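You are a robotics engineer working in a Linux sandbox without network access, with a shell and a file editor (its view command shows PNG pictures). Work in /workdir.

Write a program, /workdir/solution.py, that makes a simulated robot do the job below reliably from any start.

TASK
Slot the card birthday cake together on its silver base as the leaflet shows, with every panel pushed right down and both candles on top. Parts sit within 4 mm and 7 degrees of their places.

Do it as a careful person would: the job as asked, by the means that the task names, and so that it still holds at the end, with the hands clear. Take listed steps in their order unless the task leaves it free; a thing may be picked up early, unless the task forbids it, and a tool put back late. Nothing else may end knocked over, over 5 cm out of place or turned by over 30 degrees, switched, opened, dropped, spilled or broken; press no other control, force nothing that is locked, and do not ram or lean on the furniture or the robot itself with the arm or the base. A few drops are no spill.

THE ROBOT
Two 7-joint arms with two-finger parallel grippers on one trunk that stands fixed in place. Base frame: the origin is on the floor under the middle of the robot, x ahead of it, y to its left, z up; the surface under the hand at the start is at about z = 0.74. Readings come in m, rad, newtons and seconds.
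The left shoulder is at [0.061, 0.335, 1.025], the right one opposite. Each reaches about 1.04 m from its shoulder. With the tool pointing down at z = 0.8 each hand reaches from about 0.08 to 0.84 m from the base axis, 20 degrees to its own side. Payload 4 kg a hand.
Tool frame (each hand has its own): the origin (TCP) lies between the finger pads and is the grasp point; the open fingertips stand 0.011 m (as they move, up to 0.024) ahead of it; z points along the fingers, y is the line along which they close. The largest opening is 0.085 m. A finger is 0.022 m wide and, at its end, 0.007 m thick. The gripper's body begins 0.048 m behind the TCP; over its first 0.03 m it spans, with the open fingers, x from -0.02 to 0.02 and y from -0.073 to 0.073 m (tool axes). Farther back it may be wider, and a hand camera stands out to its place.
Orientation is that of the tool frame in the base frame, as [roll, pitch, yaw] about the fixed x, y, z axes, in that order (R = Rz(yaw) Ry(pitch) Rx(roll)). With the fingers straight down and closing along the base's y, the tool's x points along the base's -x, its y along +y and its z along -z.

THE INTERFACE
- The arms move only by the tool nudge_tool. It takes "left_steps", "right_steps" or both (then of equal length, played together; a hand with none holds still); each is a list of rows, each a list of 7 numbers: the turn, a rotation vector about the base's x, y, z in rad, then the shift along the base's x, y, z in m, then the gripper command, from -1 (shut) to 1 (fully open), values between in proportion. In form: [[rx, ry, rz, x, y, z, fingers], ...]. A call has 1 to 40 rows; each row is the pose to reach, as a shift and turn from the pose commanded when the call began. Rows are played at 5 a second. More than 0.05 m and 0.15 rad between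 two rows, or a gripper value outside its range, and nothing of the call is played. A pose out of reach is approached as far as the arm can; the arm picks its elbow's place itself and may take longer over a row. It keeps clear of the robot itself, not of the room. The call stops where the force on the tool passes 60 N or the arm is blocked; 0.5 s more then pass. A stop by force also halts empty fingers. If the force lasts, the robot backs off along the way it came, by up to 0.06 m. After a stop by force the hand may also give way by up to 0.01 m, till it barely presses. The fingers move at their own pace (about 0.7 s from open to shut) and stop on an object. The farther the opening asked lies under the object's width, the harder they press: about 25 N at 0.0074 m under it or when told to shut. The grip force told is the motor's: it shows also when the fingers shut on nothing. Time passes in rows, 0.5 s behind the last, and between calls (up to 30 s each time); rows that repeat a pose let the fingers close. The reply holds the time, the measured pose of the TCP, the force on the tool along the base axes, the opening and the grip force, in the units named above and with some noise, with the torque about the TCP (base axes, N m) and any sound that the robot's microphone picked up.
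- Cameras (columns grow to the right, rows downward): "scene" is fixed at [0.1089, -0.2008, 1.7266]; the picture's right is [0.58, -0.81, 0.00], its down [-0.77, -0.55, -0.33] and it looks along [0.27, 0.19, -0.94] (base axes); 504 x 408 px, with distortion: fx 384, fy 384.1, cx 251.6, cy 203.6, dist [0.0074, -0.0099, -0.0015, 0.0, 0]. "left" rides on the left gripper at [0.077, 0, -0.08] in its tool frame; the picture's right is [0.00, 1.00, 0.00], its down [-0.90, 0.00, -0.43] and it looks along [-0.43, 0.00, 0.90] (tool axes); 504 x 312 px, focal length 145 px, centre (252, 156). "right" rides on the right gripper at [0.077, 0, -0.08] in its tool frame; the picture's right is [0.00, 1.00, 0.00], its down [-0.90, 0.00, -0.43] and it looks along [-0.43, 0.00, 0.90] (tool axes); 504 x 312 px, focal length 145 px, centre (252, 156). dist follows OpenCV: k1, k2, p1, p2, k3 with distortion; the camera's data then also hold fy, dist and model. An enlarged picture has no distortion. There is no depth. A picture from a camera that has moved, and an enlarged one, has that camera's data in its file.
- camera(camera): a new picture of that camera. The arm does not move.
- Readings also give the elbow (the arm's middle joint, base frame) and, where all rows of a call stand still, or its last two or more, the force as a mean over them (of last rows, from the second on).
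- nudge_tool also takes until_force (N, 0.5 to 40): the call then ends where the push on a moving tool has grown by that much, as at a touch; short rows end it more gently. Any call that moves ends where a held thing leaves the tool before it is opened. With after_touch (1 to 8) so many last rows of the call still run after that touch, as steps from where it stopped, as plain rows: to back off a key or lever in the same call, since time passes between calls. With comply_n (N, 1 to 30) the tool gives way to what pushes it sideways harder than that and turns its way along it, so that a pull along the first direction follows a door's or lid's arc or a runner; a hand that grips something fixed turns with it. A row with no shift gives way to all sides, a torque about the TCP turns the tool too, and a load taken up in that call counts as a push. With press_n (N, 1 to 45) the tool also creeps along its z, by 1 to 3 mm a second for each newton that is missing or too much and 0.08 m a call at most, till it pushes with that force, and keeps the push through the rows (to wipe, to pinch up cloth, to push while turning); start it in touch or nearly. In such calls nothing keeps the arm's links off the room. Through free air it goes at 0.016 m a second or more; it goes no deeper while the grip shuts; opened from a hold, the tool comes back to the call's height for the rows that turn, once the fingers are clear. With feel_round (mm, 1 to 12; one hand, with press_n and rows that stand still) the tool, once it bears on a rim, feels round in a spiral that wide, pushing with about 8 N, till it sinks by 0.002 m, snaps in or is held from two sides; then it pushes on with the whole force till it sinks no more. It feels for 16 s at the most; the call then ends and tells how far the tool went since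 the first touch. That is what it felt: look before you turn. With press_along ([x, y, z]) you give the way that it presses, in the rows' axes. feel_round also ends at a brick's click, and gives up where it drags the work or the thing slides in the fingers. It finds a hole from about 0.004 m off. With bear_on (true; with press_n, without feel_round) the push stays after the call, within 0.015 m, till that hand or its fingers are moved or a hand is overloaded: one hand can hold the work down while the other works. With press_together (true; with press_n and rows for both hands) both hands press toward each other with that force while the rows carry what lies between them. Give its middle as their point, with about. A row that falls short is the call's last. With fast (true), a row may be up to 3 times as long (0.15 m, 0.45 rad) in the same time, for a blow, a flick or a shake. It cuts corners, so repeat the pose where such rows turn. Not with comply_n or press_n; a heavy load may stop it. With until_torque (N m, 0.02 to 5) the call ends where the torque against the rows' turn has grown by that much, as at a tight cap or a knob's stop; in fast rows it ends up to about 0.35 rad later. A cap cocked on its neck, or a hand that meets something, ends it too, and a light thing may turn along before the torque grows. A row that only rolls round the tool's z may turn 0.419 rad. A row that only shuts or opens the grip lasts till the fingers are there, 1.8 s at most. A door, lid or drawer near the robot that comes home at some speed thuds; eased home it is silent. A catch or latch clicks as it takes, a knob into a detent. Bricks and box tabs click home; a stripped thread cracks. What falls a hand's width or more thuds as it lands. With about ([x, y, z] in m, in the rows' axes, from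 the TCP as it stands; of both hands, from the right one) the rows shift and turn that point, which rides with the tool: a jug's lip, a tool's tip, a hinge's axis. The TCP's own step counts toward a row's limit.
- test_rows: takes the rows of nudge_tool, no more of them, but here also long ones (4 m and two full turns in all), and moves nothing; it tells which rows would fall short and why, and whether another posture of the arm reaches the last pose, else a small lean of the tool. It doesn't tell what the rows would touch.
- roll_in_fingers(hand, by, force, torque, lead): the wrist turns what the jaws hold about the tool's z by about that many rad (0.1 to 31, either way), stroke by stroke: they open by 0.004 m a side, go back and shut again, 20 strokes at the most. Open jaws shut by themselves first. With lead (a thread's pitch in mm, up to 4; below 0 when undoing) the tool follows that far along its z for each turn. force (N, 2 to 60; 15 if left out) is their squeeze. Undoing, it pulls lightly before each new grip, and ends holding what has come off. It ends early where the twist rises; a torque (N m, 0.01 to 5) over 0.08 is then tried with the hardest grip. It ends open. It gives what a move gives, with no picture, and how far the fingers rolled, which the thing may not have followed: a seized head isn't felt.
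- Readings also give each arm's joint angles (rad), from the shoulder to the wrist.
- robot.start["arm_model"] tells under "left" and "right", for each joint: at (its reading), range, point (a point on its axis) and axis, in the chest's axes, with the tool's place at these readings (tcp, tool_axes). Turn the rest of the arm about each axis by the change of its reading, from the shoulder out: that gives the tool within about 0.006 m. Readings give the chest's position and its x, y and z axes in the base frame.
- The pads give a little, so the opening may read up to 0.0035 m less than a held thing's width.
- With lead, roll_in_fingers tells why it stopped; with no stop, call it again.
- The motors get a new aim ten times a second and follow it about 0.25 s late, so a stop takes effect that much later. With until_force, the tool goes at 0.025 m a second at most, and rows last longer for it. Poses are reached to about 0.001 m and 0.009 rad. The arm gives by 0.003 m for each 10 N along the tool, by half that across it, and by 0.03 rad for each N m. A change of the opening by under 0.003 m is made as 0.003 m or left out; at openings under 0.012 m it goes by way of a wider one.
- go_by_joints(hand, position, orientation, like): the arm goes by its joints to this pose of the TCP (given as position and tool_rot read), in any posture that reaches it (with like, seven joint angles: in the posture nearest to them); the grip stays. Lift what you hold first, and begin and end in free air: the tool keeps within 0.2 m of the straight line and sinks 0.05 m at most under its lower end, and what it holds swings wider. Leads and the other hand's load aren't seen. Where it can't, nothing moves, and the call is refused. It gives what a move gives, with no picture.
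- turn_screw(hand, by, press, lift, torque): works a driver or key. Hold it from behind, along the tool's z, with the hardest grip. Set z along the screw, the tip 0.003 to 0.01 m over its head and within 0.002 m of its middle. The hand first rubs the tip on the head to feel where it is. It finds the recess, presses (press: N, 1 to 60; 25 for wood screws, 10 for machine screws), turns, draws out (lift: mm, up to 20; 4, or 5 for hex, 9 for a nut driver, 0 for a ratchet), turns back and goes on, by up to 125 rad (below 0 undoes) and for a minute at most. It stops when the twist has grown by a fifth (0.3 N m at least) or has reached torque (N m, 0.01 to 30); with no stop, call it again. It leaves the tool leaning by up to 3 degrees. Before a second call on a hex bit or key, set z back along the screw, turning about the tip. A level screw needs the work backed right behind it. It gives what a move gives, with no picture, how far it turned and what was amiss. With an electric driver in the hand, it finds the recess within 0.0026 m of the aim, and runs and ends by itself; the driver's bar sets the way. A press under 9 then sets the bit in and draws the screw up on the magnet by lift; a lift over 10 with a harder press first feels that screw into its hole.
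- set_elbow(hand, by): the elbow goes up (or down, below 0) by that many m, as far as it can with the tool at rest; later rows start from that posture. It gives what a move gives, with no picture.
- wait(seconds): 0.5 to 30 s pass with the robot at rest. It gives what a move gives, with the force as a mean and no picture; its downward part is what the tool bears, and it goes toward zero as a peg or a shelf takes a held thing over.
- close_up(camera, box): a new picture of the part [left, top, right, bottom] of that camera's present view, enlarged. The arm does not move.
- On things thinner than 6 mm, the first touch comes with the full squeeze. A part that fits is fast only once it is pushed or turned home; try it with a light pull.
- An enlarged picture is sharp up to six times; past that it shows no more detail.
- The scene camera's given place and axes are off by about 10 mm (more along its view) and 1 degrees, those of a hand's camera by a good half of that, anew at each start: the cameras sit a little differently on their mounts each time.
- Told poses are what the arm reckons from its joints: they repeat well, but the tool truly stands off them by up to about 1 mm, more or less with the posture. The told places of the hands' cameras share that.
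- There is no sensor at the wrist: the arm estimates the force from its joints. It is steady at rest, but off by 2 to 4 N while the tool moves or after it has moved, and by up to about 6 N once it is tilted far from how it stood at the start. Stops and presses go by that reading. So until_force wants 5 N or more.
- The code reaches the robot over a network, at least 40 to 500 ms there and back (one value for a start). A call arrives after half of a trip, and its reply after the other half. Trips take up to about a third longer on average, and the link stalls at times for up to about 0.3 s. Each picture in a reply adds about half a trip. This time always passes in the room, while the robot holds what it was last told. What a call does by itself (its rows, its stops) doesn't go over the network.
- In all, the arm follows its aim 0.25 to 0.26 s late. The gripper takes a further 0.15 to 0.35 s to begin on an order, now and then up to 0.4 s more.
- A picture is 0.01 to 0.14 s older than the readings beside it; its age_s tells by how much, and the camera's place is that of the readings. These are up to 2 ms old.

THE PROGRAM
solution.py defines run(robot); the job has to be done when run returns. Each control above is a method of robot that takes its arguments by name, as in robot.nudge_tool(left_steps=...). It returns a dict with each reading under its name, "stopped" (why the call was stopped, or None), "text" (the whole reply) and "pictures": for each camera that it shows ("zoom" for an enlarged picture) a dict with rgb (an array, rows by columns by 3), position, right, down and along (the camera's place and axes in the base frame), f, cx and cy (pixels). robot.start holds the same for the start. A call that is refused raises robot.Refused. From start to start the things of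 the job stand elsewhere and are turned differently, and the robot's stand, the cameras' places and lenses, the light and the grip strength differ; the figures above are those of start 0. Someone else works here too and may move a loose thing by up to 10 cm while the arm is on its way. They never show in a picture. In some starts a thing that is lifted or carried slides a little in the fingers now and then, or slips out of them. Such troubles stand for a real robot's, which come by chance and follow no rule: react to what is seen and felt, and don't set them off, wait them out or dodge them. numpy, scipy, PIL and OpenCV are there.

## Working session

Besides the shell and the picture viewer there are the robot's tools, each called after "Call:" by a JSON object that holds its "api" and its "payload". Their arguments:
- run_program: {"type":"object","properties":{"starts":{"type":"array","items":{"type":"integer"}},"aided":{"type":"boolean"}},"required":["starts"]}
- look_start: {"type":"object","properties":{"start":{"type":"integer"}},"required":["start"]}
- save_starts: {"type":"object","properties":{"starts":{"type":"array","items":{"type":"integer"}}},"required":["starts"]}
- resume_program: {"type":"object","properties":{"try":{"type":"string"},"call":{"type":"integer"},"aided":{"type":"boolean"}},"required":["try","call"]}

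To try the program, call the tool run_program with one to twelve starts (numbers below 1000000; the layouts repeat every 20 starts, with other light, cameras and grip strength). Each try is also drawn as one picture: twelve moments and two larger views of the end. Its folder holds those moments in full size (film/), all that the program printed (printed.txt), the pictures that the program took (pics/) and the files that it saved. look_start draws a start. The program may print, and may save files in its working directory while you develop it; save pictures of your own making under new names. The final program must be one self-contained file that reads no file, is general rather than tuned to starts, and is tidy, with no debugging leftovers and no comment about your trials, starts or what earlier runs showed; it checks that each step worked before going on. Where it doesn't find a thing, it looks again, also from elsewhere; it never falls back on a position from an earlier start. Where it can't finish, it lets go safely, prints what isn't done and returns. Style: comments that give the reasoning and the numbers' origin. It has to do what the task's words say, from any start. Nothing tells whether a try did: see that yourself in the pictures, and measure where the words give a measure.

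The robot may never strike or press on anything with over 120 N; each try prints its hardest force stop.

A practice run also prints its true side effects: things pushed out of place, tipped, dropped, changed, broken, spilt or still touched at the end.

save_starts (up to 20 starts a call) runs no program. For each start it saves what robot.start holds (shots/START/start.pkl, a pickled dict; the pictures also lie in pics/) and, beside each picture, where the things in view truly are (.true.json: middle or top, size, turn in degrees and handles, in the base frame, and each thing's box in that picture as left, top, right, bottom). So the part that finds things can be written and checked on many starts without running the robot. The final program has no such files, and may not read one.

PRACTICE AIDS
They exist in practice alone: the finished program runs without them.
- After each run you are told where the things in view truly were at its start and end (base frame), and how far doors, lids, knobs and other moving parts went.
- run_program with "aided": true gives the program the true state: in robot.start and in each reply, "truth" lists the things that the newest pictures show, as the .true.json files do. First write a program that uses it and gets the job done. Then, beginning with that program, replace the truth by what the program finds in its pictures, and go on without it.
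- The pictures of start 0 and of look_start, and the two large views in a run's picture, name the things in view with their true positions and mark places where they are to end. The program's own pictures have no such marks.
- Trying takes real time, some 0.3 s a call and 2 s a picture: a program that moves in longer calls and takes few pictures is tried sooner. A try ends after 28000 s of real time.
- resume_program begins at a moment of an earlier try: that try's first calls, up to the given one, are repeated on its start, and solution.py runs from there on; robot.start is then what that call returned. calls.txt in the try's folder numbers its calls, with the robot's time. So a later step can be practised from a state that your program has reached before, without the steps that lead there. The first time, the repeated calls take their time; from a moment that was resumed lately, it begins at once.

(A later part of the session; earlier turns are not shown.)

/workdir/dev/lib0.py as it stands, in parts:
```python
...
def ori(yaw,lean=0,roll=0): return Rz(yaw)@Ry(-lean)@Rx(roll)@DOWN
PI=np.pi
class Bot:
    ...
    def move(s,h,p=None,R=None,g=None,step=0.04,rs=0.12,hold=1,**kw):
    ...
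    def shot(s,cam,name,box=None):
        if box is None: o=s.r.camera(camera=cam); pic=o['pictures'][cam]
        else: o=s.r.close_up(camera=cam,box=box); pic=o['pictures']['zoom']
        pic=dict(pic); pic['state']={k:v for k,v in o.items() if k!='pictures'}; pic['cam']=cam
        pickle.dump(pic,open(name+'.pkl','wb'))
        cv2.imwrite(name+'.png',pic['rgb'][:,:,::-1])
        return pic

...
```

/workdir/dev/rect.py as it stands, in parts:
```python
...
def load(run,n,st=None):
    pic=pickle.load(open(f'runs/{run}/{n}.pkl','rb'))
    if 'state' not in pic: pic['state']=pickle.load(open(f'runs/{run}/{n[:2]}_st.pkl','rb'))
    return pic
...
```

Call:
{"api": "run_program", "payload": {"starts": [0,2,3,4,5,6], "aided": true}}

```text
start 0: the program ran to its end; ended at 206 s after 94 calls; force stops 0; side effects: none; picture: runs/010_start0/film.png
truly, at the start (base frame, m): low pink card panel middle [0.378, 0.255, 0.771], turned -90.0 degrees; medium pink card panel middle [0.547, 0.255, 0.785], turned -90.0 degrees; tall pink card panel middle [0.603, 0.255, 0.798], turned -90.0 degrees; medium pink card panel middle [0.491, 0.255, 0.785], turned -90.0 degrees; low pink card panel middle [0.434, 0.255, 0.771], turned -90.0 degrees; low cream card panel middle [0.434, -0.325, 0.767], turned -90.0 degrees; medium cream card panel middle [0.49, -0.325, 0.781], turned -90.0 degrees; tall cream card panel middle [0.602, -0.325, 0.794], turned -90.0 degrees; medium cream card panel middle [0.546, -0.325, 0.781], turned -90.0 degrees; low cream card panel middle [0.378, -0.325, 0.767], turned -90.0 degrees; card candle middle [0.375, 0.005, 0.777], turned -90.0 degrees; card candle middle [0.375, -0.075, 0.777], turned -90.0 degrees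; slotted silver base middle [0.515, -0.035, 0.756], turned -90.0 degrees; blue project board middle [0.49, -0.035, 0.751], turned -90.0 degrees
truly, at the end (base frame, m): low pink card panel middle [0.458, -0.035, 0.774], turned -90.0 degrees; medium pink card panel middle [0.546, -0.035, 0.788], turned -90.0 degrees; tall pink card panel middle [0.516, -0.035, 0.801], turned -90.0 degrees; medium pink card panel middle [0.486, -0.035, 0.788], turned -90.0 degrees; low pink card panel middle [0.574, -0.035, 0.774], turned -90.0 degrees; low cream card panel middle [0.516, 0.023, 0.779], turned 0.0 degrees; medium cream card panel middle [0.516, -0.065, 0.793], turned 0.0 degrees; tall cream card panel middle [0.516, -0.035, 0.806], turned 0.0 degrees; medium cream card panel middle [0.516, -0.005, 0.793], turned 0.0 degrees; low cream card panel middle [0.516, -0.093, 0.779], turned 0.0 degrees; card candle middle [0.516, -0.051, 0.862], turned 0.0 degrees; card candle middle [0.516, -0.02, 0.862], turned 0.0 degrees; slotted silver base middle [0.516, -0.035, 0.756], turned -90.0 degrees; blue project board middle [0.49, -0.035, 0.751], turned -90.0 degrees; birthday cake leaflet middle [0.793, -0.01, 0.873], turned -95.0 degrees
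ift 0.0025 [0.546, -0.3398, 0.9403] 114.6 [('medium cream', (0.545, -0.324, 0.897), -90.0, 0)]
   hover 0.0025 [0.5308, -0.0057, 0.9042] 117.9 [('medium cream', (0.515, -0.006, 0.861), 0.0, 0)]
   in hand err [-0.8 -0.3  0.8] 0.0 0
   seat -0.5 [-0.7, -1.8, 6.5]
   done 123.8 [('medium cream', (0.515, -0.005, 0.793), 0.0, 0)]
medium cream [ 0.49  -0.325  0.781]
   pre 127.4 []
   grip 0.0025 130.0 []
   lift 0.0025 [0.4898, -0.3399, 0.9397] 131.3 [('medium cream', (0.489, -0.324, 0.896), -90.0, 0)]
   hover 0.0025 [0.5311, -0.0654, 0.9051] 134.7 [('medium cream', (0.515, -0.066, 0.861), 0.0, 0), ('birthday cak', (0.793, -0.01, 0.873), -95.0, 0)]
   in hand err [-1.1 -0.6 -0.1] 0.0 0
   seat -0.6 [-0.7, -1.7, 6.0]
   done 140.6 [('medium cream', (0.515, -0.065, 0.793), 0.0, 0)]
low cream [ 0.434 -0.325  0.767]
   pre 144.2 []
   grip 0.0025 146.7 []
   lift 0.0025 [0.4335, -0.3402, 0.9124] 148.0 [('low cream ca', (0.433, -0.325, 0.883), -90.0, 0)]
   hover 0.0025 [0.531, 0.0227, 0.8493] 151.6 [('low cream ca', (0.516, 0.023, 0.819), 0.0, 0), ('birthday cak', (0.793, -0.01, 0.873), -95.0, 0)]
   in hand err [ 0.   0.3 -0.3] 0.0 0
   seat -0.4 [-2.4, -1.8, 7.6]
   done 157.1 [('low cream ca', (0.516, 0.023, 0.779), 0.0, 0)]
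low cream [ 0.378 -0.325  0.767]
   pre 160.6 []
   grip 0.0025 163.2 []
   lift 0.0025 [0.3774, -0.3398, 0.9111] 164.7 [('low cream ca', (0.376, -0.325, 0.881), -90.0, 0)]
   hover 0.0025 [0.5307, -0.0933, 0.8492] 168.3 [('low cream ca', (0.515, -0.093, 0.82), 0.0, 0), ('birthday cak', (0.793, -0.01, 0.873), -95.0, 0)]
   in hand err [-0.7  0.3  0.8] 0.0 0
   seat -0.4 [-1.1, -0.2, 7.0]
   done 173.8 [('low cream ca', (0.516, -0.093, 0.779), 0.0, 0)]
card candle [ 0.375 -0.075  0.777]
   pre 177.3 []
   grip 0.0025 179.7 []
   lift 0.0025 [0.3747, -0.0752, 0.9169] 181.2 [('card candle', (0.374, -0.075, 0.892), -90.0, 0)]
   hover 0.0025 [0.5164, -0.0206, 0.8998] 184.4 [('card candle', (0.515, -0.021, 0.874), 0.0, 0)]
   in hand err [-1.4 -0.4 -0.8] 0.0 0
   seat -0.2 [0.0, -1.6, 7.1]
   done 189.5 [('card candle', (0.515, -0.021, 0.862), 0.0, 1)]
card candle [0.375 0.005 0.777]
   pre 192.8 []
   grip 0.0025 195.2 []
   lift 0.0025 [0.3745, 0.0043, 0.9172] 196.7 [('card candle', (0.374, 0.005, 0.893), -90.0, 0)]
   hover 0.0025 [0.5159, -0.0498, 0.8994] 199.9 [('card candle', (0.514, -0.05, 0.875), 0.0, 1)]
   in hand err [-1.9 -0.2  0.6] 0.0 1
   seat -0.5 [-0.6, -1.2, 4.6]
   done 204.8 [('card candle', (0.516, -0.051, 0.862), 0.0, 0)]

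start 2: the program ran to its end; ended at 223 s after 96 calls; force stops 0; side effects: none; picture: runs/010_start2/film.png
truly, at the start (base frame, m): low pink card panel middle [0.328, 0.305, 0.771], turned -90.0 degrees; medium pink card panel middle [0.497, 0.305, 0.785], turned -90.0 degrees; tall pink card panel middle [0.553, 0.305, 0.798], turned -90.0 degrees; medium pink card panel middle [0.441, 0.305, 0.785], turned -90.0 degrees; low pink card panel middle [0.384, 0.305, 0.771], turned -90.0 degrees; low cream card panel middle [0.384, -0.275, 0.767], turned -90.0 degrees; medium cream card panel middle [0.44, -0.275, 0.781], turned -90.0 degrees; tall cream card panel middle [0.552, -0.275, 0.794], turned -90.0 degrees; medium cream card panel middle [0.496, -0.275, 0.781], turned -90.0 degrees; low cream card panel middle [0.328, -0.275, 0.767], turned -90.0 degrees; card candle middle [0.325, 0.055, 0.777], turned -90.0 degrees; card candle middle [0.325, -0.025, 0.777], turned -90.0 degrees; slotted silver base middle [0.465, 0.015, 0.756], turned -90.0 degrees; blue project board middle [0.44, 0.015, 0.751], turned -90.0 degrees; birthday cake leaflet middle [0.751, -0.096, 0.873], turned -83.0 degrees
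truly, at the end (base frame, m): low pink card panel middle [0.408, 0.015, 0.774], turned -90.0 degrees; medium pink card panel middle [0.496, 0.015, 0.788], turned -90.0 degrees; tall pink card panel middle [0.466, 0.015, 0.801], turned -90.0 degrees; medium pink card panel middle [0.436, 0.015, 0.788], turned -90.0 degrees; low pink card panel middle [0.524, 0.015, 0.774], turned -90.0 degrees; low cream card panel middle [0.466, 0.073, 0.779], turned 0.0 degrees; medium cream card panel middle [0.466, -0.015, 0.793], turned 0.0 degrees; tall cream card panel middle [0.466, 0.015, 0.806], turned 0.0 degrees; medium cream card panel middle [0.466, 0.045, 0.793], turned 0.0 degrees; low cream card panel middle [0.465, -0.043, 0.779], turned 0.0 degrees; card candle middle [0.466, 0.0, 0.862], turned 0.0 degrees; card candle middle [0.466, 0.03, 0.862], turned 0.0 degrees; slotted silver base middle [0.466, 0.015, 0.756], turned -90.0 degrees; blue project board middle [0.44, 0.015, 0.751], turned -90.0 degrees; birthday cake leaflet middle [0.751, -0.096, 0.873], turned -83.0 degrees
 0)]
   hover 0.0024 [0.481, 0.045, 0.9054] 126.7 [('medium cream', (0.466, 0.045, 0.861), 0.0, 0)]
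   in hand err [ 0.   0.  -0.4] 0.0 0
   seat 0.0 [-0.8, -2.1, 8.1]
   done 133.3 [('medium cream', (0.466, 0.045, 0.793), 0.0, 0)]
medium cream [ 0.44  -0.275  0.781]
   pre 137.0 []
   grip 0.0024 139.9 []
   lift 0.0024 [0.4391, -0.2903, 0.9405] 141.4 [('medium cream', (0.439, -0.275, 0.896), -90.0, 0)]
   hover 0.0024 [0.4806, -0.0152, 0.9049] 145.0 [('medium cream', (0.465, -0.015, 0.861), 0.0, 0)]
   in hand err [-0.6  0.2  0.1] 0.0 0
   seat 0.3 [-3.2, -1.1, 8.3]
   done 151.5 [('medium cream', (0.466, -0.015, 0.793), 0.0, 0)]
low cream [ 0.384 -0.275  0.767]
   pre 155.3 []
   grip 0.0024 157.9 []
   lift 0.0024 [0.3843, -0.2901, 0.9128] 159.5 [('low cream ca', (0.384, -0.274, 0.882), -90.0, 1)]
   hover 0.0024 [0.4804, 0.0726, 0.8487] 163.2 [('low cream ca', (0.465, 0.073, 0.815), 0.0, 5)]
   in hand err [-0.4  0.4 -3.7] 0.0 5
   SLID {'name': 'low cream card panel', 'centre': [0.465, 0.073, 0.815], 'size': [0.092, 0.002, 0.034], 'yaw': 0.0, 'tilt': 5, 'foot_top_z': [0.794, 0.836]}
   seat 0.1 [0.7, -0.8, 8.7]
   done 170.2 [('low cream ca', (0.466, 0.072, 0.779), 0.0, 0)]
low cream [ 0.328 -0.275  0.767]
   pre 174.0 []
   grip 0.0024 176.7 []
   lift 0.0024 [0.3273, -0.2905, 0.9122] 178.2 [('low cream ca', (0.327, -0.275, 0.882), -90.0, 0)]
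   hover 0.0024 [0.481, -0.0433, 0.8489] 182.0 [('low cream ca', (0.465, -0.043, 0.819), 0.0, 0), ('birthday cak', (0.751, -0.096, 0.873), -83.0, 0)]
   in hand err [-1.   0.3  0.1] 0.0 0
   seat -0.4 [-1.2, -0.6, 7.9]
   done 188.2 [('low cream ca', (0.465, -0.043, 0.779), 0.0, 0)]
card candle [ 0.325 -0.025  0.777]
   pre 192.0 []
   grip 0.0024 194.6 []
   lift 0.0024 [0.325, -0.0251, 0.9172] 196.3 [('card candle', (0.325, -0.025, 0.892), -90.0, 0)]
   hover 0.0024 [0.4659, 0.0303, 0.8998] 199.7 [('card candle', (0.465, 0.03, 0.875), 0.0, 0)]
   in hand err [-0.9 -0.3  0.2] 0.0 0
   seat -0.6 [-0.8, -0.2, 7.4]
   done 205.4 [('card candle', (0.466, 0.03, 0.862), 0.0, 0)]
card candle [0.325 0.055 0.777]
   pre 209.0 []
   grip 0.0024 211.6 []
   lift 0.0024 [0.3255, 0.0544, 0.9173] 213.2 [('card candle', (0.325, 0.055, 0.892), -90.0, 0)]
   hover 0.0024 [0.4659, -0.0007, 0.8998] 216.5 [('card candle', (0.465, 0.0, 0.875), 0.0, 0), ('birthday cak', (0.751, -0.096, 0.873), -83.0, 0)]
   in hand err [-0.9  0.7  0.2] 0.0 0
   seat -0.6 [0.3, -0.3, 7.0]
   done 222.1 [('card candle', (0.466, 0.0, 0.862), 0.0, 0)]

start 3: the program ran to its end; ended at 206 s after 88 calls; force stops 0; side effects: none; picture: runs/010_start3/film.png
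truly, at the start (base frame, m): low pink card panel middle [0.328, 0.305, 0.771], turned -90.0 degrees; medium pink card panel middle [0.497, 0.305, 0.785], turned -90.0 degrees; tall pink card panel middle [0.553, 0.305, 0.798], turned -90.0 degrees; medium pink card panel middle [0.441, 0.305, 0.785], turned -90.0 degrees; low pink card panel middle [0.384, 0.305, 0.771], turned -90.0 degrees; low cream card panel middle [0.384, -0.275, 0.767], turned -90.0 degrees; medium cream card panel middle [0.44, -0.275, 0.781], turned -90.0 degrees; tall cream card panel middle [0.552, -0.275, 0.794], turned -90.0 degrees; medium cream card panel middle [0.496, -0.275, 0.781], turned -90.0 degrees; low cream card panel middle [0.328, -0.275, 0.767], turned -90.0 degrees; card candle middle [0.325, 0.055, 0.777], turned -90.0 degrees; card candle middle [0.325, -0.025, 0.777], turned -90.0 degrees; slotted silver base middle [0.465, 0.015, 0.756], turned -90.0 degrees; blue project board middle [0.44, 0.015, 0.751], turned -90.0 degrees; birthday cake leaflet middle [0.747, -0.069, 0.873], turned -98.0 degrees
truly, at the end (base frame, m): low pink card panel middle [0.407, 0.015, 0.774], turned -90.0 degrees; medium pink card panel middle [0.495, 0.015, 0.788], turned -90.0 degrees; tall pink card panel middle [0.465, 0.015, 0.801], turned -90.0 degrees; medium pink card panel middle [0.435, 0.015, 0.788], turned -90.0 degrees; low pink card panel middle [0.523, 0.015, 0.774], turned -90.0 degrees; low cream card panel middle [0.465, 0.073, 0.779], turned 0.0 degrees; medium cream card panel middle [0.465, -0.015, 0.793], turned 0.0 degrees; tall cream card panel middle [0.465, 0.015, 0.806], turned 0.0 degrees; medium cream card panel middle [0.465, 0.045, 0.793], turned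 0.0 degrees; low cream card panel middle [0.465, -0.043, 0.779], turned 0.0 degrees; card candle middle [0.465, 0.0, 0.862], turned 0.0 degrees; card candle middle [0.465, 0.03, 0.862], turned 0.0 degrees; slotted silver base middle [0.465, 0.015, 0.756], turned -90.0 degrees; blue project board middle [0.44, 0.015, 0.751], turned -90.0 degrees; birthday cake leaflet middle [0.747, -0.069, 0.873], turned -98.0 degrees
.0 [('tall cream c', (0.465, 0.015, 0.806), 0.0, 0)]
medium cream [ 0.496 -0.275  0.781]
   pre 106.5 []
   grip 0.0025 109.0 []
   lift 0.0025 [0.4957, -0.2896, 0.9401] 110.7 [('medium cream', (0.496, -0.274, 0.896), -90.0, 0)]
   hover 0.0025 [0.4803, 0.045, 0.9055] 114.1 [('medium cream', (0.465, 0.045, 0.861), 0.0, 0)]
   in hand err [-0.3  0.  -0.5] 0.0 0
   seat 0.4 [-1.1, 0.6, 7.8]
   done 120.3 [('medium cream', (0.465, 0.045, 0.793), 0.0, 0)]
medium cream [ 0.44  -0.275  0.781]
   pre 124.2 []
   grip 0.0025 126.6 []
   lift 0.0025 [0.4397, -0.2905, 0.94] 128.1 [('medium cream', (0.44, -0.275, 0.896), -90.0, 0)]
   hover 0.0025 [0.48, -0.0148, 0.9054] 131.5 [('medium cream', (0.464, -0.015, 0.861), 0.0, 0)]
   in hand err [-1.  -0.2 -0.4] 0.0 0
   seat 0.0 [-2.2, -1.2, 7.1]
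   done 137.9 [('medium cream', (0.465, -0.016, 0.793), 0.0, 0)]
low cream [ 0.384 -0.275  0.767]
   pre 141.6 []
   grip 0.0025 144.0 []
   lift 0.0025 [0.3836, -0.2899, 0.9125] 145.4 [('low cream ca', (0.383, -0.275, 0.883), -90.0, 0)]
   hover 0.0025 [0.48, 0.0729, 0.8493] 149.1 [('low cream ca', (0.465, 0.073, 0.819), 0.0, 0)]
   in hand err [ 0.   0.1 -0.3] 0.0 0
   seat -0.3 [-1.8, -0.4, 7.9]
   done 154.7 [('low cream ca', (0.465, 0.073, 0.779), 0.0, 0)]
low cream [ 0.328 -0.275  0.767]
   pre 158.5 []
   grip 0.0025 161.1 []
   lift 0.0025 [0.3276, -0.2898, 0.9124] 162.6 [('low cream ca', (0.328, -0.275, 0.882), -90.0, 0)]
   hover 0.0025 [0.4795, -0.043, 0.8487] 166.2 [('low cream ca', (0.465, -0.043, 0.819), 0.0, 0), ('birthday cak', (0.747, -0.069, 0.873), -98.0, 0)]
   in hand err [0.5 0.  0.3] 0.0 0
   seat 0.0 [-2.3, -1.4, 8.4]
   done 172.0 [('low cream ca', (0.465, -0.043, 0.779), 0.0, 0)]
card candle [ 0.325 -0.025  0.777]
   pre 175.7 []
   grip 0.0025 178.5 []
   lift 0.0025 [0.3249, -0.025, 0.9176] 180.1 [('card candle', (0.325, -0.025, 0.892), -90.0, 0)]
   hover 0.0025 [0.4651, 0.0299, 0.9001] 183.3 [('card candle', (0.465, 0.03, 0.875), 0.0, 0)]
   in hand err [-0.1  0.1 -0.1] 0.0 0
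   seat -0.2 [0.2, -1.6, 7.3]
   done 188.7 [('card candle', (0.465, 0.03, 0.862), 0.0, 0)]
card candle [0.325 0.055 0.777]
   pre 192.2 []
   grip 0.0025 194.9 []
   lift 0.0025 [0.3245, 0.0553, 0.9173] 196.4 [('card candle', (0.325, 0.055, 0.892), -90.0, 0)]
   hover 0.0025 [0.4653, 0.0, 0.9005] 199.7 [('card candle', (0.465, 0.0, 0.875), 0.0, 0)]
   in hand err [-0.3  0.  -0.5] 0.0 0
   seat -0.3 [0.4, -1.7, 7.5]
   done 205.1 [('card candle', (0.465, 0.0, 0.862), 0.0, 0)]

start 4: the program ran to its end; ended at 206 s after 92 calls; force stops 0; side effects: none; picture: runs/010_start4/film.png
truly, at the start (base frame, m): low pink card panel middle [0.278, 0.355, 0.771], turned -90.0 degrees; medium pink card panel middle [0.447, 0.355, 0.785], turned -90.0 degrees; tall pink card panel middle [0.503, 0.355, 0.798], turned -90.0 degrees; medium pink card panel middle [0.391, 0.355, 0.785], turned -90.0 degrees; low pink card panel middle [0.334, 0.355, 0.771], turned -90.0 degrees; low cream card panel middle [0.334, -0.225, 0.767], turned -90.0 degrees; medium cream card panel middle [0.39, -0.225, 0.781], turned -90.0 degrees; tall cream card panel middle [0.502, -0.225, 0.794], turned -90.0 degrees; medium cream card panel middle [0.446, -0.225, 0.781], turned -90.0 degrees; low cream card panel middle [0.278, -0.225, 0.767], turned -90.0 degrees; card candle middle [0.275, 0.105, 0.777], turned -90.0 degrees; card candle middle [0.275, 0.025, 0.777], turned -90.0 degrees; birthday cake leaflet middle [0.684, 0.133, 0.873], turned -90.0 degrees; slotted silver base middle [0.415, 0.065, 0.756], turned -90.0 degrees; blue project board middle [0.39, 0.065, 0.751], turned -90.0 degrees
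truly, at the end (base frame, m): low pink card panel middle [0.358, 0.065, 0.774], turned -90.0 degrees; medium pink card panel middle [0.446, 0.065, 0.788], turned -90.0 degrees; tall pink card panel middle [0.416, 0.065, 0.801], turned -90.0 degrees; medium pink card panel middle [0.386, 0.065, 0.788], turned -90.0 degrees; low pink card panel middle [0.474, 0.065, 0.774], turned -90.0 degrees; low cream card panel middle [0.416, 0.123, 0.779], turned 0.0 degrees; medium cream card panel middle [0.416, 0.035, 0.793], turned 0.0 degrees; tall cream card panel middle [0.416, 0.065, 0.806], turned 0.0 degrees; medium cream card panel middle [0.416, 0.095, 0.793], turned 0.0 degrees; low cream card panel middle [0.416, 0.007, 0.779], turned 0.0 degrees; card candle middle [0.416, 0.05, 0.862], turned 0.0 degrees; card candle middle [0.416, 0.08, 0.862], turned 0.0 degrees; slotted silver base middle [0.416, 0.065, 0.756], turned -90.0 degrees; blue project board middle [0.39, 0.065, 0.751], turned -90.0 degrees; birthday cake leaflet middle [0.684, 0.133, 0.873], turned -90.0 degrees
  -0.3] 0.0 0
   seat 0.0 [-0.7, -0.8, 7.6]
   done 105.7 [('tall cream c', (0.416, 0.065, 0.806), 0.0, 0)]
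medium cream [ 0.446 -0.225  0.781]
   pre 109.1 []
   grip 0.0023 111.5 []
   lift 0.0023 [0.4453, -0.2395, 0.9399] 112.8 [('medium cream', (0.446, -0.224, 0.896), -90.0, 0)]
   hover 0.0023 [0.4303, 0.0956, 0.9049] 116.2 [('medium cream', (0.416, 0.096, 0.861), 0.0, 0)]
   in hand err [0.7 0.4 0.1] 0.0 0
   seat -0.3 [1.3, 0.2, 7.7]
   done 122.4 [('medium cream', (0.416, 0.095, 0.793), 0.0, 0)]
medium cream [ 0.39  -0.225  0.781]
   pre 126.0 []
   grip 0.0023 128.5 []
   lift 0.0023 [0.39, -0.2398, 0.9402] 130.0 [('medium cream', (0.39, -0.225, 0.897), -90.0, 0)]
   hover 0.0023 [0.4308, 0.0358, 0.9042] 133.4 [('medium cream', (0.416, 0.036, 0.86), 0.0, 0)]
   in hand err [ 0.2  0.2 -0.2] 0.0 0
   seat -0.1 [1.2, -2.3, 7.9]
   done 139.4 [('medium cream', (0.416, 0.035, 0.793), 0.0, 0)]
low cream [ 0.334 -0.225  0.767]
   pre 143.1 []
   grip 0.0023 145.8 []
   lift 0.0023 [0.3339, -0.2394, 0.9125] 147.4 [('low cream ca', (0.334, -0.225, 0.882), -90.0, 0)]
   hover 0.0023 [0.4311, 0.1231, 0.8487] 151.0 [('low cream ca', (0.417, 0.123, 0.819), 0.0, 0)]
   in hand err [ 0.9 -0.1  0.3] 0.0 0
   seat -0.2 [1.9, -1.3, 7.2]
   done 156.6 [('low cream ca', (0.416, 0.123, 0.779), 0.0, 0)]
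low cream [ 0.278 -0.225  0.767]
   pre 160.2 []
   grip 0.0023 162.7 []
   lift 0.0023 [0.2777, -0.2393, 0.9128] 164.1 [('low cream ca', (0.278, -0.225, 0.883), -90.0, 0)]
   hover 0.0023 [0.4308, 0.0074, 0.8492] 167.9 [('low cream ca', (0.416, 0.008, 0.819), 0.0, 0)]
   in hand err [ 0.2  0.6 -0.2] 0.0 0
   seat -0.1 [-0.9, -2.1, 8.6]
   done 173.5 [('low cream ca', (0.416, 0.007, 0.779), 0.0, 0)]
card candle [0.275 0.025 0.777]
   pre 177.1 []
   grip 0.0023 179.7 []
   lift 0.0023 [0.2745, 0.0246, 0.9175] 181.1 [('card candle', (0.275, 0.024, 0.893), -90.0, 0)]
   hover 0.0023 [0.4164, 0.0803, 0.8998] 184.2 [('card candle', (0.417, 0.08, 0.875), 0.0, 0)]
   in hand err [ 0.6 -0.3  0.2] 0.0 0
   seat -0.8 [0.6, 0.2, 6.4]
   done 189.3 [('card candle', (0.416, 0.08, 0.862), 0.0, 0)]
card candle [0.275 0.105 0.777]
   pre 192.7 []
   grip 0.0023 195.4 []
   lift 0.0023 [0.2745, 0.105, 0.9168] 196.8 [('card candle', (0.275, 0.105, 0.892), -90.0, 0)]
   hover 0.0023 [0.416, 0.0501, 0.8998] 199.9 [('card candle', (0.416, 0.05, 0.875), 0.0, 0)]
   in hand err [ 0.  -0.1  0.2] 0.0 0
   seat -0.8 [0.2, -1.0, 6.5]
   done 205.1 [('card candle', (0.416, 0.05, 0.862), 0.0, 0)]

start 5: the program ran to its end; ended at 169 s after 72 calls; force stops 0; side effects: none; picture: runs/010_start5/film.png
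truly, at the start (base frame, m): low pink card panel middle [0.278, 0.255, 0.771], turned -90.0 degrees; medium pink card panel middle [0.447, 0.255, 0.785], turned -90.0 degrees; tall pink card panel middle [0.503, 0.255, 0.798], turned -90.0 degrees; medium pink card panel middle [0.391, 0.255, 0.785], turned -90.0 degrees; low pink card panel middle [0.334, 0.255, 0.771], turned -90.0 degrees; low cream card panel middle [0.334, -0.325, 0.767], turned -90.0 degrees; medium cream card panel middle [0.39, -0.325, 0.781], turned -90.0 degrees; tall cream card panel middle [0.502, -0.325, 0.794], turned -90.0 degrees; medium cream card panel middle [0.446, -0.325, 0.781], turned -90.0 degrees; low cream card panel middle [0.278, -0.325, 0.767], turned -90.0 degrees; card candle middle [0.275, 0.005, 0.777], turned -90.0 degrees; card candle middle [0.275, -0.075, 0.777], turned -90.0 degrees; birthday cake leaflet middle [0.688, 0.094, 0.873], turned -94.0 degrees; slotted silver base middle [0.415, -0.035, 0.756], turned -90.0 degrees; blue project board middle [0.39, -0.035, 0.751], turned -90.0 degrees
truly, at the end (base frame, m): low pink card panel middle [0.357, -0.035, 0.774], turned -90.0 degrees; medium pink card panel middle [0.445, -0.035, 0.788], turned -90.0 degrees; tall pink card panel middle [0.415, -0.035, 0.801], turned -90.0 degrees; medium pink card panel middle [0.385, -0.035, 0.788], turned -90.0 degrees; low pink card panel middle [0.473, -0.035, 0.774], turned -90.0 degrees; low cream card panel middle [0.414, 0.023, 0.779], turned 0.0 degrees; medium cream card panel middle [0.415, -0.065, 0.793], turned 0.0 degrees; tall cream card panel middle [0.415, -0.035, 0.806], turned 0.0 degrees; medium cream card panel middle [0.415, -0.005, 0.793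], turned 0.0 degrees; low cream card panel middle [0.278, -0.325, 0.767], turned -90.0 degrees; card candle middle [0.275, 0.005, 0.777], turned -90.0 degrees; card candle middle [0.275, -0.075, 0.777], turned -90.0 degrees; blue project board middle [0.39, -0.035, 0.751], turned -90.0 degrees; slotted silver base middle [0.415, -0.035, 0.756], turned -90.0 degrees; birthday cake leaflet middle [0.688, 0.094, 0.873], turned -94.0 degrees
ne 83.9 [('low pink car', (0.357, -0.035, 0.774), -90.0, 0)]
tall cream [ 0.502 -0.325  0.794]
   pre 89.7 []
   grip 0.0025 92.4 []
   lift 0.0025 [0.502, -0.34, 0.9663] 94.1 [('tall cream c', (0.502, -0.325, 0.909), -90.0, 0)]
   hover 0.0025 [0.4294, -0.0349, 0.9568] 97.3 [('tall cream c', (0.414, -0.035, 0.9), 0.0, 0)]
   in hand err [-0.4 -0.1  0.2] 0.0 0
   seat -0.1 [-2.2, 0.5, 10.2]
   done 103.9 [('tall cream c', (0.415, -0.035, 0.806), 0.0, 0)]
medium cream [ 0.446 -0.325  0.781]
   pre 107.3 []
   grip 0.0025 110.0 []
   lift 0.0025 [0.4457, -0.3399, 0.9398] 111.5 [('medium cream', (0.446, -0.325, 0.896), -90.0, 0)]
   hover 0.0025 [0.4299, -0.0052, 0.9048] 115.1 [('medium cream', (0.415, -0.005, 0.861), 0.0, 0)]
   in hand err [0.1 0.2 0.2] 0.0 0
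   seat -0.3 [-1.7, -1.3, 8.0]
   done 121.5 [('medium cream', (0.415, -0.005, 0.793), 0.0, 0)]
medium cream [ 0.39  -0.325  0.781]
   pre 125.3 []
   grip 0.0025 128.1 []
   lift 0.0025 [0.3894, -0.3395, 0.94] 129.6 [('medium cream', (0.39, -0.325, 0.896), -90.0, 1)]
   hover 0.0025 [0.4299, -0.065, 0.9051] 133.1 [('medium cream', (0.415, -0.065, 0.861), 0.0, 0)]
   in hand err [ 0.1  0.  -0.1] 0.0 0
   seat -0.3 [-0.1, -1.1, 9.8]
   done 139.4 [('medium cream', (0.415, -0.065, 0.793), 0.0, 0)]
low cream [ 0.334 -0.325  0.767]
   pre 143.3 []
   grip 0.0025 146.2 []
   lift 0.0025 [0.3337, -0.3401, 0.9124] 147.7 [('low cream ca', (0.334, -0.324, 0.883), -90.0, 0)]
   hover 0.0025 [0.4298, 0.0233, 0.8489] 151.5 [('low cream ca', (0.414, 0.023, 0.819), 0.0, 0)]
   in hand err [-0.8 -0.3  0.1] 0.0 0
   seat -0.5 [-0.9, 0.0, 7.2]
   done 157.3 [('low cream ca', (0.414, 0.023, 0.779), 0.0, 0)]
low cream [ 0.278 -0.325  0.767]
   pre 161.4 []
STOP stopped in row 3 (right hand): the arm was blocked (upper arm on something outside); the commanded pose is now the measured one []
TEXT 164.9 ['the right upper arm leant on something, up to 92 N', 'hardest press of base, trunk or arm so far: 90 N', 'stopped in row 3 (right hand): the arm was blocked (upper arm on something outside); the commanded pose is now the measured one']
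   grip 0.022 164.9 []
STOP stopped in row 3 (right hand): the arm was blocked; the commanded pose is now the measured one []
TEXT 166.2 ['the right upper arm leant on something, up to 21 N', 'hardest press of base, trunk or arm so far: 90 N', 'stopped in row 3 (right hand): the arm was blocked; the commanded pose is now the measured one']
   lift 0.0 [0.2784, -0.3402, 0.8474] 166.2 []
LOST

start 6: the program ran to its end; ended at 203 s after 90 calls; force stops 0; side effects: none; picture: runs/010_start6/film.png
truly, at the start (base frame, m): low pink card panel middle [0.328, 0.255, 0.771], turned -90.0 degrees; medium pink card panel middle [0.497, 0.255, 0.785], turned -90.0 degrees; tall pink card panel middle [0.553, 0.255, 0.798], turned -90.0 degrees; medium pink card panel middle [0.441, 0.255, 0.785], turned -90.0 degrees; low pink card panel middle [0.384, 0.255, 0.771], turned -90.0 degrees; low cream card panel middle [0.384, -0.325, 0.767], turned -90.0 degrees; medium cream card panel middle [0.44, -0.325, 0.781], turned -90.0 degrees; tall cream card panel middle [0.552, -0.325, 0.794], turned -90.0 degrees; medium cream card panel middle [0.496, -0.325, 0.781], turned -90.0 degrees; low cream card panel middle [0.328, -0.325, 0.767], turned -90.0 degrees; card candle middle [0.325, 0.005, 0.777], turned -90.0 degrees; card candle middle [0.325, -0.075, 0.777], turned -90.0 degrees; slotted silver base middle [0.465, -0.035, 0.756], turned -90.0 degrees; blue project board middle [0.44, -0.035, 0.751], turned -90.0 degrees; birthday cake leaflet middle [0.732, -0.032, 0.873], turned -87.0 degrees
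truly, at the end (base frame, m): low pink card panel middle [0.406, -0.035, 0.774], turned -90.0 degrees; medium pink card panel middle [0.494, -0.035, 0.788], turned -90.0 degrees; tall pink card panel middle [0.464, -0.035, 0.801], turned -90.0 degrees; medium pink card panel middle [0.434, -0.035, 0.788], turned -90.0 degrees; low pink card panel middle [0.522, -0.035, 0.774], turned -90.0 degrees; low cream card panel middle [0.464, 0.023, 0.779], turned 0.0 degrees; medium cream card panel middle [0.464, -0.065, 0.793], turned 0.0 degrees; tall cream card panel middle [0.464, -0.035, 0.806], turned 0.0 degrees; medium cream card panel middle [0.464, -0.005, 0.793], turned 0.0 degrees; low cream card panel middle [0.463, -0.093, 0.779], turned 0.0 degrees; card candle middle [0.463, -0.05, 0.862], turned 0.0 degrees; card candle middle [0.464, -0.02, 0.862], turned 0.0 degrees; slotted silver base middle [0.464, -0.035, 0.756], turned -90.0 degrees; blue project board middle [0.44, -0.035, 0.751], turned -90.0 degrees; birthday cake leaflet middle [0.732, -0.032, 0.873], turned -87.0 degrees
 0.781]
   pre 105.9 []
   grip 0.0024 108.5 []
   lift 0.0024 [0.4952, -0.3405, 0.9396] 109.9 [('medium cream', (0.496, -0.325, 0.896), -90.0, 0)]
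   hover 0.0024 [0.4787, -0.0054, 0.9048] 113.3 [('medium cream', (0.463, -0.005, 0.861), 0.0, 0)]
   in hand err [-0.7  0.4  0.2] 0.0 0
   seat -0.3 [-1.8, -1.9, 9.1]
   done 119.5 [('medium cream', (0.463, -0.006, 0.793), 0.0, 0)]
medium cream [ 0.44  -0.325  0.781]
   pre 123.1 []
   grip 0.0024 125.7 []
   lift 0.0024 [0.4391, -0.3403, 0.9403] 127.2 [('medium cream', (0.439, -0.325, 0.897), -90.0, 0)]
   hover 0.0024 [0.4788, -0.0648, 0.905] 130.6 [('medium cream', (0.464, -0.065, 0.861), 0.0, 0)]
   in hand err [ 0.2 -0.2  0. ] 0.0 0
   seat -0.2 [-2.6, -2.8, 10.7]
   done 136.6 [('medium cream', (0.463, -0.066, 0.793), 0.0, 0)]
low cream [ 0.384 -0.325  0.767]
   pre 140.2 []
   grip 0.0024 142.7 []
   lift 0.0024 [0.3832, -0.3403, 0.9121] 144.1 [('low cream ca', (0.383, -0.325, 0.882), -90.0, 0)]
   hover 0.0024 [0.4787, 0.023, 0.8485] 147.7 [('low cream ca', (0.463, 0.023, 0.819), 0.0, 0), ('birthday cak', (0.732, -0.032, 0.873), -87.0, 0)]
   in hand err [-0.7 -0.   0.5] 0.0 0
   seat -0.6 [-1.9, -2.1, 9.6]
   done 153.3 [('low cream ca', (0.463, 0.023, 0.779), 0.0, 0)]
low cream [ 0.328 -0.325  0.767]
   pre 156.9 []
   grip 0.0024 159.4 []
   lift 0.0024 [0.3283, -0.3406, 0.9125] 160.9 [('low cream ca', (0.328, -0.325, 0.883), -90.0, 0)]
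   hover 0.0024 [0.4781, -0.0932, 0.8486] 164.4 [('low cream ca', (0.463, -0.093, 0.819), 0.0, 0), ('birthday cak', (0.732, -0.032, 0.873), -87.0, 0)]
   in hand err [-0.1  0.2  0.4] 0.0 0
   seat -0.4 [-1.8, -1.8, 11.3]
   done 170.0 [('low cream ca', (0.463, -0.093, 0.779), 0.0, 0)]
card candle [ 0.325 -0.075  0.777]
   pre 173.6 []
   grip 0.0024 176.2 []
   lift 0.0024 [0.3243, -0.0756, 0.9172] 177.6 [('card candle', (0.325, -0.076, 0.892), -90.0, 0)]
   hover 0.0024 [0.464, -0.0207, 0.8997] 180.8 [('card candle', (0.464, -0.021, 0.875), 0.0, 0)]
   in hand err [ 0.  -0.3  0.3] 0.0 0
   seat -0.4 [-1.8, -0.7, 7.7]
   done 185.8 [('card candle', (0.464, -0.02, 0.862), 0.0, 0)]
card candle [0.325 0.005 0.777]
   pre 189.1 []
   grip 0.0024 191.7 []
   lift 0.0024 [0.3247, 0.0043, 0.917] 193.1 [('card candle', (0.325, 0.005, 0.892), -90.0, 0)]
   hover 0.0024 [0.4642, -0.0505, 0.9] 196.3 [('card candle', (0.464, -0.05, 0.875), 0.0, 0)]
   in hand err [-0.2  0.5  0. ] 0.0 0
   seat -0.5 [-1.0, -1.0, 7.1]
   done 201.5 [('card candle', (0.463, -0.05, 0.862), 0.0, 0)]
```

```bash
cd /workdir; for s in 0 2 3 4 5 6; do echo == $s; grep -E "SLID|LOST|STOP|TEXT|tries|park" runs/010_start$s/printed.txt | cut -c1-250; grep -E "pre " runs/010_start$s/printed.txt | grep -v "\[\]" | grep -v birthday| cut -c1-250; done; tail -12 runs/010_start5/calls.txt | cut -c1-400
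```

```text
== 0
   park 2.8 [('birthday cak', (0.793, -0.01, 0.873), -95.0, 0)]
   park 5.5 []
   tries 3
   tries 3
   tries 3
   pre 7.3 [('pack of back', (0.65, 0.655, 0.749), -2.0, 0)]
   pre 26.4 [('pack of back', (0.65, 0.655, 0.749), -2.0, 0)]
== 2
   park 2.9 []
   park 5.8 []
   tries 3
   tries 3
   SLID {'name': 'tall cream card panel', 'centre': [0.467, 0.015, 0.896], 'size': [0.148, 0.002, 0.088], 'yaw': 0.0, 'tilt': 3, 'foot_top_z': [0.848, 0.943]}
   SLID {'name': 'low cream card panel', 'centre': [0.465, 0.073, 0.815], 'size': [0.092, 0.002, 0.034], 'yaw': 0.0, 'tilt': 5, 'foot_top_z': [0.794, 0.836]}
   pre 8.3 [('pack of back', (0.6, 0.705, 0.749), -2.0, 0)]
   pre 27.8 [('pack of back', (0.6, 0.705, 0.749), -2.0, 0)]
   pre 43.9 [('pack of back', (0.6, 0.705, 0.749), -2.0, 0)]
== 3
   park 2.8 []
   park 5.7 []
   pre 7.6 [('pack of back', (0.6, 0.705, 0.749), -2.0, 0)]
   pre 24.1 [('pack of back', (0.6, 0.705, 0.749), -2.0, 0)]
== 4
   park 2.8 []
   park 5.6 []
   tries 3
   tries 3
   pre 7.5 [('pack of back', (0.55, 0.755, 0.749), -2.0, 0)]
   pre 22.3 [('pack of back', (0.55, 0.755, 0.749), -2.0, 0)]
   pre 37.4 [('pack of back', (0.55, 0.755, 0.749), -2.0, 0)]
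== 5
   park 2.8 []
   park 5.9 []
STOP stopped in row 3 (right hand): the arm was blocked (upper arm on something outside); the commanded pose is now the measured one []
TEXT 164.9 ['the right upper arm leant on something, up to 92 N', 'hardest press of base, trunk or arm so far: 90 N', 'stopped in row 3 (right hand): the arm was blocked (upper arm on something outside); the commanded pose is now the measured one']
STOP stopped in row 3 (right hand): the arm was blocked; the commanded pose is now the measured one []
TEXT 166.2 ['the right upper arm leant on something, up to 21 N', 'hardest press of base, trunk or arm so far: 90 N', 'stopped in row 3 (right hand): the arm was blocked; the commanded pose is now the measured one']
LOST
   pre 7.8 [('pack of back', (0.55, 0.655, 0.749), -2.0, 0)]
   pre 23.3 [('pack of back', (0.55, 0.655, 0.749), -2.0, 0)]
== 6
   park 2.8 []
   park 5.6 []
   tries 3
   pre 25.5 [('pack of back', (0.6, 0.655, 0.749), -2.0, 0)]
61 146.2 s nudge_tool
62 147.7 s nudge_tool
63 151.5 s nudge_tool
64 153.2 s nudge_tool
65 155.2 s nudge_tool
66 157.3 s nudge_tool
67 161.4 s nudge_tool
68 164.9 s nudge_tool
69 166.2 s nudge_tool
70 167.9 s wait
71 168.1 s camera
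72 168.4 s camera
```

View /workdir/runs/010_start5/film.png

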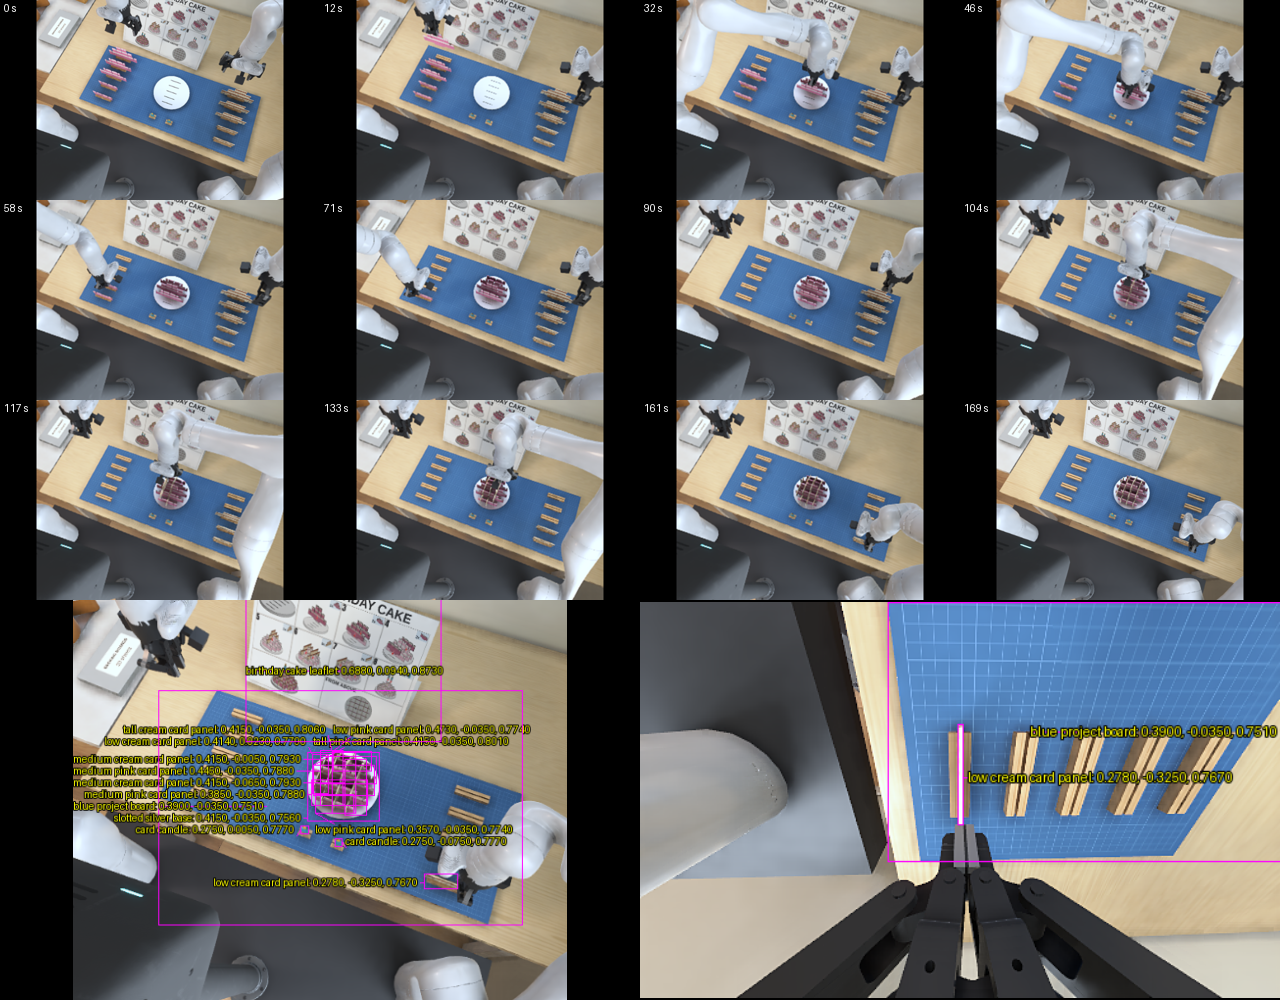

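```bash
cd /workdir; python - <<'EOF'
import pickle,numpy as np
s=pickle.load(open('shots/5/start.pkl','rb'))
print(s.keys())
import json
am=s['arm_model']
print(json.dumps(am,default=lambda o:o.tolist())[:3000])
for k in range(20):
    s=pickle.load(open(f'shots/{k}/start.pkl','rb'))
    print(k,s['left_position'],s['left_elbow'],s['right_position'],s['right_elbow'],s['chest position'], s['right_joint angles'])
EOF
cat > dev/e10.py <<'EOF'
def run(robot):
    b=Bot(robot); b.v=False
    def show(t,o): print(t,o['right_position'],o['right_elbow'],o['right_joint angles'],o['left_elbow'],o['left_joint angles'],[l for l in o['text'].split('\n') if not l.startswith(('left_','right_','chest','clock'))])
    show('start',robot.start)
    b.shot('scene','s0')
    for by in (0.1,0.1,0.2):
        o=robot.set_elbow(hand='right',by=by); show('elbow',o)
    b.shot('scene','s1')
    b.p['right']=np.array(o['right_position'])
    o=b.move('right',[0.278,-0.34,0.80]); show('down',o)
    o=b.move('right',[0.278,-0.34,0.93]); show('up',o)
    o=b.move('right',[0.43,-0.09,0.93],ori(0)); show('base',o)
    o=b.move('right',[0.278,-0.34,0.93],ori(-PI/2)); show('back',o)
    o=b.move('right',[0.278,-0.34,0.83]); show('down',o)
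EOF
cat dev/lib0.py dev/e10.py > solution.py
```

```text
dict_keys(['stopped', 'text', 'clock', 'left_position', 'left_tool_rot', 'left_ft_force', 'left_ft_torque', 'left_width', 'left_grasp_force', 'left_joint angles', 'left_elbow', 'right_position', 'right_tool_rot', 'right_ft_force', 'right_ft_torque', 'right_width', 'right_grasp_force', 'right_joint angles', 'right_elbow', 'chest position', 'chest axes', 'pictures', 'arm_model'])
{"left": {"at": [-0.20071, 0.49393, -0.73915, 1.47812, 0.33807, 1.30027, 2.57139], "range": [[-3.05433, 3.05433], [-2.19911, 2.19911], [-3.05433, 3.05433], [0.03491, 2.53073], [-3.05433, 3.05433], [-2.04204, 2.04204], [-3.05433, 3.05433]], "point": [[0.06, 0.33, -0.1284], [0.0589, 0.3353, 0.0], [0.1554, 0.3614, 0.1852], [0.2503, 0.3759, 0.3725], [0.4167, 0.2623, 0.3188], [0.5026, 0.2071, 0.2905], [0.5025, 0.207, 0.1231]], "axis": [[0.0, 0.0, -1.0], [-0.1993, 0.9799, 0.0], [0.4645, 0.0945, 0.8805], [0.434, 0.8424, -0.3193], [0.8116, -0.5194, -0.2673], [0.5391, 0.8422, 0.0002], [0.0, 0.0003, -1.0]], "slides": [false, false, false, false, false, false, false], "tcp": [0.5025, 0.207, -0.019], "tool_axes": [[-1.0, -0.0008, 0.0], [-0.0008, 1.0, 0.0003], [0.0, 0.0003, -1.0]]}, "right": {"at": [-0.58207, 0.61628, -1.24547, 1.59942, 0.59394, 1.36048, 2.40524], "range": [[-3.05433, 3.05433], [-2.19911, 2.19911], [-3.05433, 3.05433], [0.03491, 2.53073], [-3.05433, 3.05433], [-2.04204, 2.04204], [-3.05433, 3.05433]], "point": [[0.06, -0.33, -0.1284], [0.057, -0.3345, 0.0], [0.1551, -0.4067, 0.1717], [0.2537, -0.4691, 0.3468], [0.4017, -0.3278, 0.307], [0.4784, -0.258, 0.285], [0.4783, -0.2578, 0.1175]], "axis": [[0.0, 0.0, 1.0], [0.5498, 0.8353, 0.0], [-0.4828, 0.3178, -0.816], [-0.4702, 0.692, 0.5477], [-0.7247, -0.657, 0.2079], [-0.6716, 0.7409, 0.0004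], [-0.0003, -0.0009, 1.0]], "slides": [false, false, false, false, false, false, false], "tcp": [0.4784, -0.2576, -0.0245], "tool_axes": [[-1.0, 0.0001, -0.0003], [0.0001, 1.0, 0.0009], [0.0003, 0.0009, -1.0]]}}
0 [0.4415, 0.1276, 1.0912] [0.1861, 0.309, 1.426] [0.4749, -0.2654, 1.0828] [0.225, -0.4579, 1.39] [-0.0001, -0.0, 1.0248] [-0.613, 0.532, -1.288, 1.414, 0.51, 1.564, 2.505]
1 [0.4682, 0.2762, 1.0177] [0.2221, 0.4629, 1.3902] [0.4993, -0.2155, 1.007] [0.25, -0.3901, 1.3959] [0.0, -0.0001, 1.0248] [-0.271, 0.503, -0.824, 1.494, 0.375, 1.309, 2.552]
2 [0.4754, 0.2626, 1.0059] [0.1961, 0.359, 1.4222] [0.4261, -0.1737, 1.0872] [0.174, -0.359, 1.4292] [-0.0001, -0.0, 1.0248] [-0.19, 0.293, -0.801, 1.473, 0.211, 1.463, 2.529]
3 [0.5015, 0.2096, 1.0437] [0.237, 0.3722, 1.4039] [0.4376, -0.1413, 1.0463] [0.2014, -0.3382, 1.421] [-0.0001, 0.0, 1.0248] [-0.012, 0.351, -0.667, 1.51, 0.218, 1.356, 2.47]
4 [0.4765, 0.2602, 1.0063] [0.2401, 0.4571, 1.383] [0.5317, -0.1121, 1.0001] [0.296, -0.3109, 1.3727] [-0.0, -0.0001, 1.0248] [0.108, 0.607, -0.588, 1.267, 0.33, 1.363, 2.461]
5 [0.5024, 0.2072, 1.0058] [0.2499, 0.3762, 1.3972] [0.4785, -0.2576, 1.0002] [0.2541, -0.469, 1.372] [-0.0, -0.0, 1.0249] [-0.583, 0.616, -1.246, 1.599, 0.593, 1.36, 2.405]
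6 [0.4483, 0.1024, 1.0512] [0.2221, 0.314, 1.413] [0.4813, -0.2522, 1.0365] [0.2501, -0.463, 1.3758] [-0.0002, -0.0001, 1.025] [-0.569, 0.595, -1.276, 1.504, 0.571, 1.463, 2.424]
7 [0.4752, 0.2634, 1.0834] [0.201, 0.4161, 1.4119] [0.4936, -0.2266, 1.0127] [0.2621, -0.432, 1.379] [-0.0, 0.0001, 1.0248] [-0.429, 0.583, -1.103, 1.504, 0.524, 1.377, 2.433]
8 [0.48, 0.2547, 1.0745] [0.184, 0.3519, 1.426] [0.5197, -0.1607, 0.9987] [0.2739, -0.3412, 1.387] [-0.0, 0.0001, 1.0248] [-0.023, 0.543, -0.623, 1.388, 0.318, 1.309, 2.527]
9 [0.4892, 0.2341, 1.01] [0.2211, 0.368, 1.412] [0.4958, -0.2227, 1.0485] [0.256, -0.4249, 1.385] [-0.0001, 0.0, 1.025] [-0.41, 0.555, -1.107, 1.408, 0.494, 1.473, 2.463]
10 [0.4318, 0.159, 1.0518] [0.182, 0.3392, 1.4269] [0.4891, -0.2369, 1.0608] [0.247, -0.438, 1.3861] [-0.0001, -0.0, 1.0249] [-0.48, 0.552, -1.178, 1.408, 0.506, 1.51, 2.47]
11 [0.4422, 0.1278, 1.0964] [0.186, 0.3092, 1.4259] [0.497, -0.3717, 1.0703] [0.2238, -0.216, 1.395] [-0.0001, 0.0001, 1.0249] [0.656, 0.48, 1.216, 1.438, -0.449, 1.529, -2.601]
12 [0.5418, 0.3897, 1.0219] [0.2619, 0.256, 1.386] [0.4533, -0.0754, 1.0377] [0.2192, -0.2761, 1.411] [-0.0, 0.0002, 1.0249] [0.361, 0.415, -0.323, 1.382, 0.131, 1.365, 2.456]
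13 [0.4862, 0.2426, 0.99] [0.234, 0.402, 1.4009] [0.4381, -0.1387, 1.0844] [0.1979, -0.34, 1.4221] [0.0, 0.0001, 1.0247] [-0.019, 0.344, -0.703, 1.4, 0.222, 1.477, 2.466]
14 [0.5168, 0.26, 0.987] [0.2971, 0.4799, 1.3392] [0.434, -0.1516, 1.0804] [0.1899, -0.3479, 1.425] [0.0001, -0.0, 1.0249] [-0.082, 0.326, -0.738, 1.443, 0.22, 1.454, 2.484]
15 [0.4034, 0.2205, 1.0962] [0.223, 0.4769, 1.3839] [0.5122, -0.1801, 1.0419] [0.2639, -0.37, 1.3911] [0.0001, 0.0001, 1.0247] [-0.157, 0.527, -0.808, 1.332, 0.375, 1.436, 2.512]
16 [0.5293, 0.1231, 1.0231] [0.2791, 0.3071, 1.3831] [0.4692, -0.2757, 1.0229] [0.252, -0.5021, 1.3572] [-0.0002, -0.0002, 1.0248] [-0.691, 0.674, -1.443, 1.587, 0.672, 1.478, 2.351]
17 [0.4776, 0.2592, 1.0166] [0.196, 0.3621, 1.422] [0.5286, -0.1249, 1.03] [0.287, -0.3221, 1.379] [0.0, -0.0, 1.0249] [0.065, 0.579, -0.635, 1.227, 0.335, 1.438, 2.477]
18 [0.4809, 0.2532, 0.9975] [0.2209, 0.3989, 1.4069] [0.4302, -0.1615, 1.0583] [0.1902, -0.3559, 1.4242] [0.0, -0.0, 1.0249] [-0.147, 0.33, -0.789, 1.525, 0.237, 1.384, 2.484]
19 [0.5014, 0.2091, 1.0179] [0.2619, 0.405, 1.3859] [0.4431, -0.1221, 1.0435] [0.2151, -0.3298, 1.416] [-0.0001, -0.0001, 1.0247] [0.045, 0.387, -0.658, 1.471, 0.237, 1.365, 2.424]
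```

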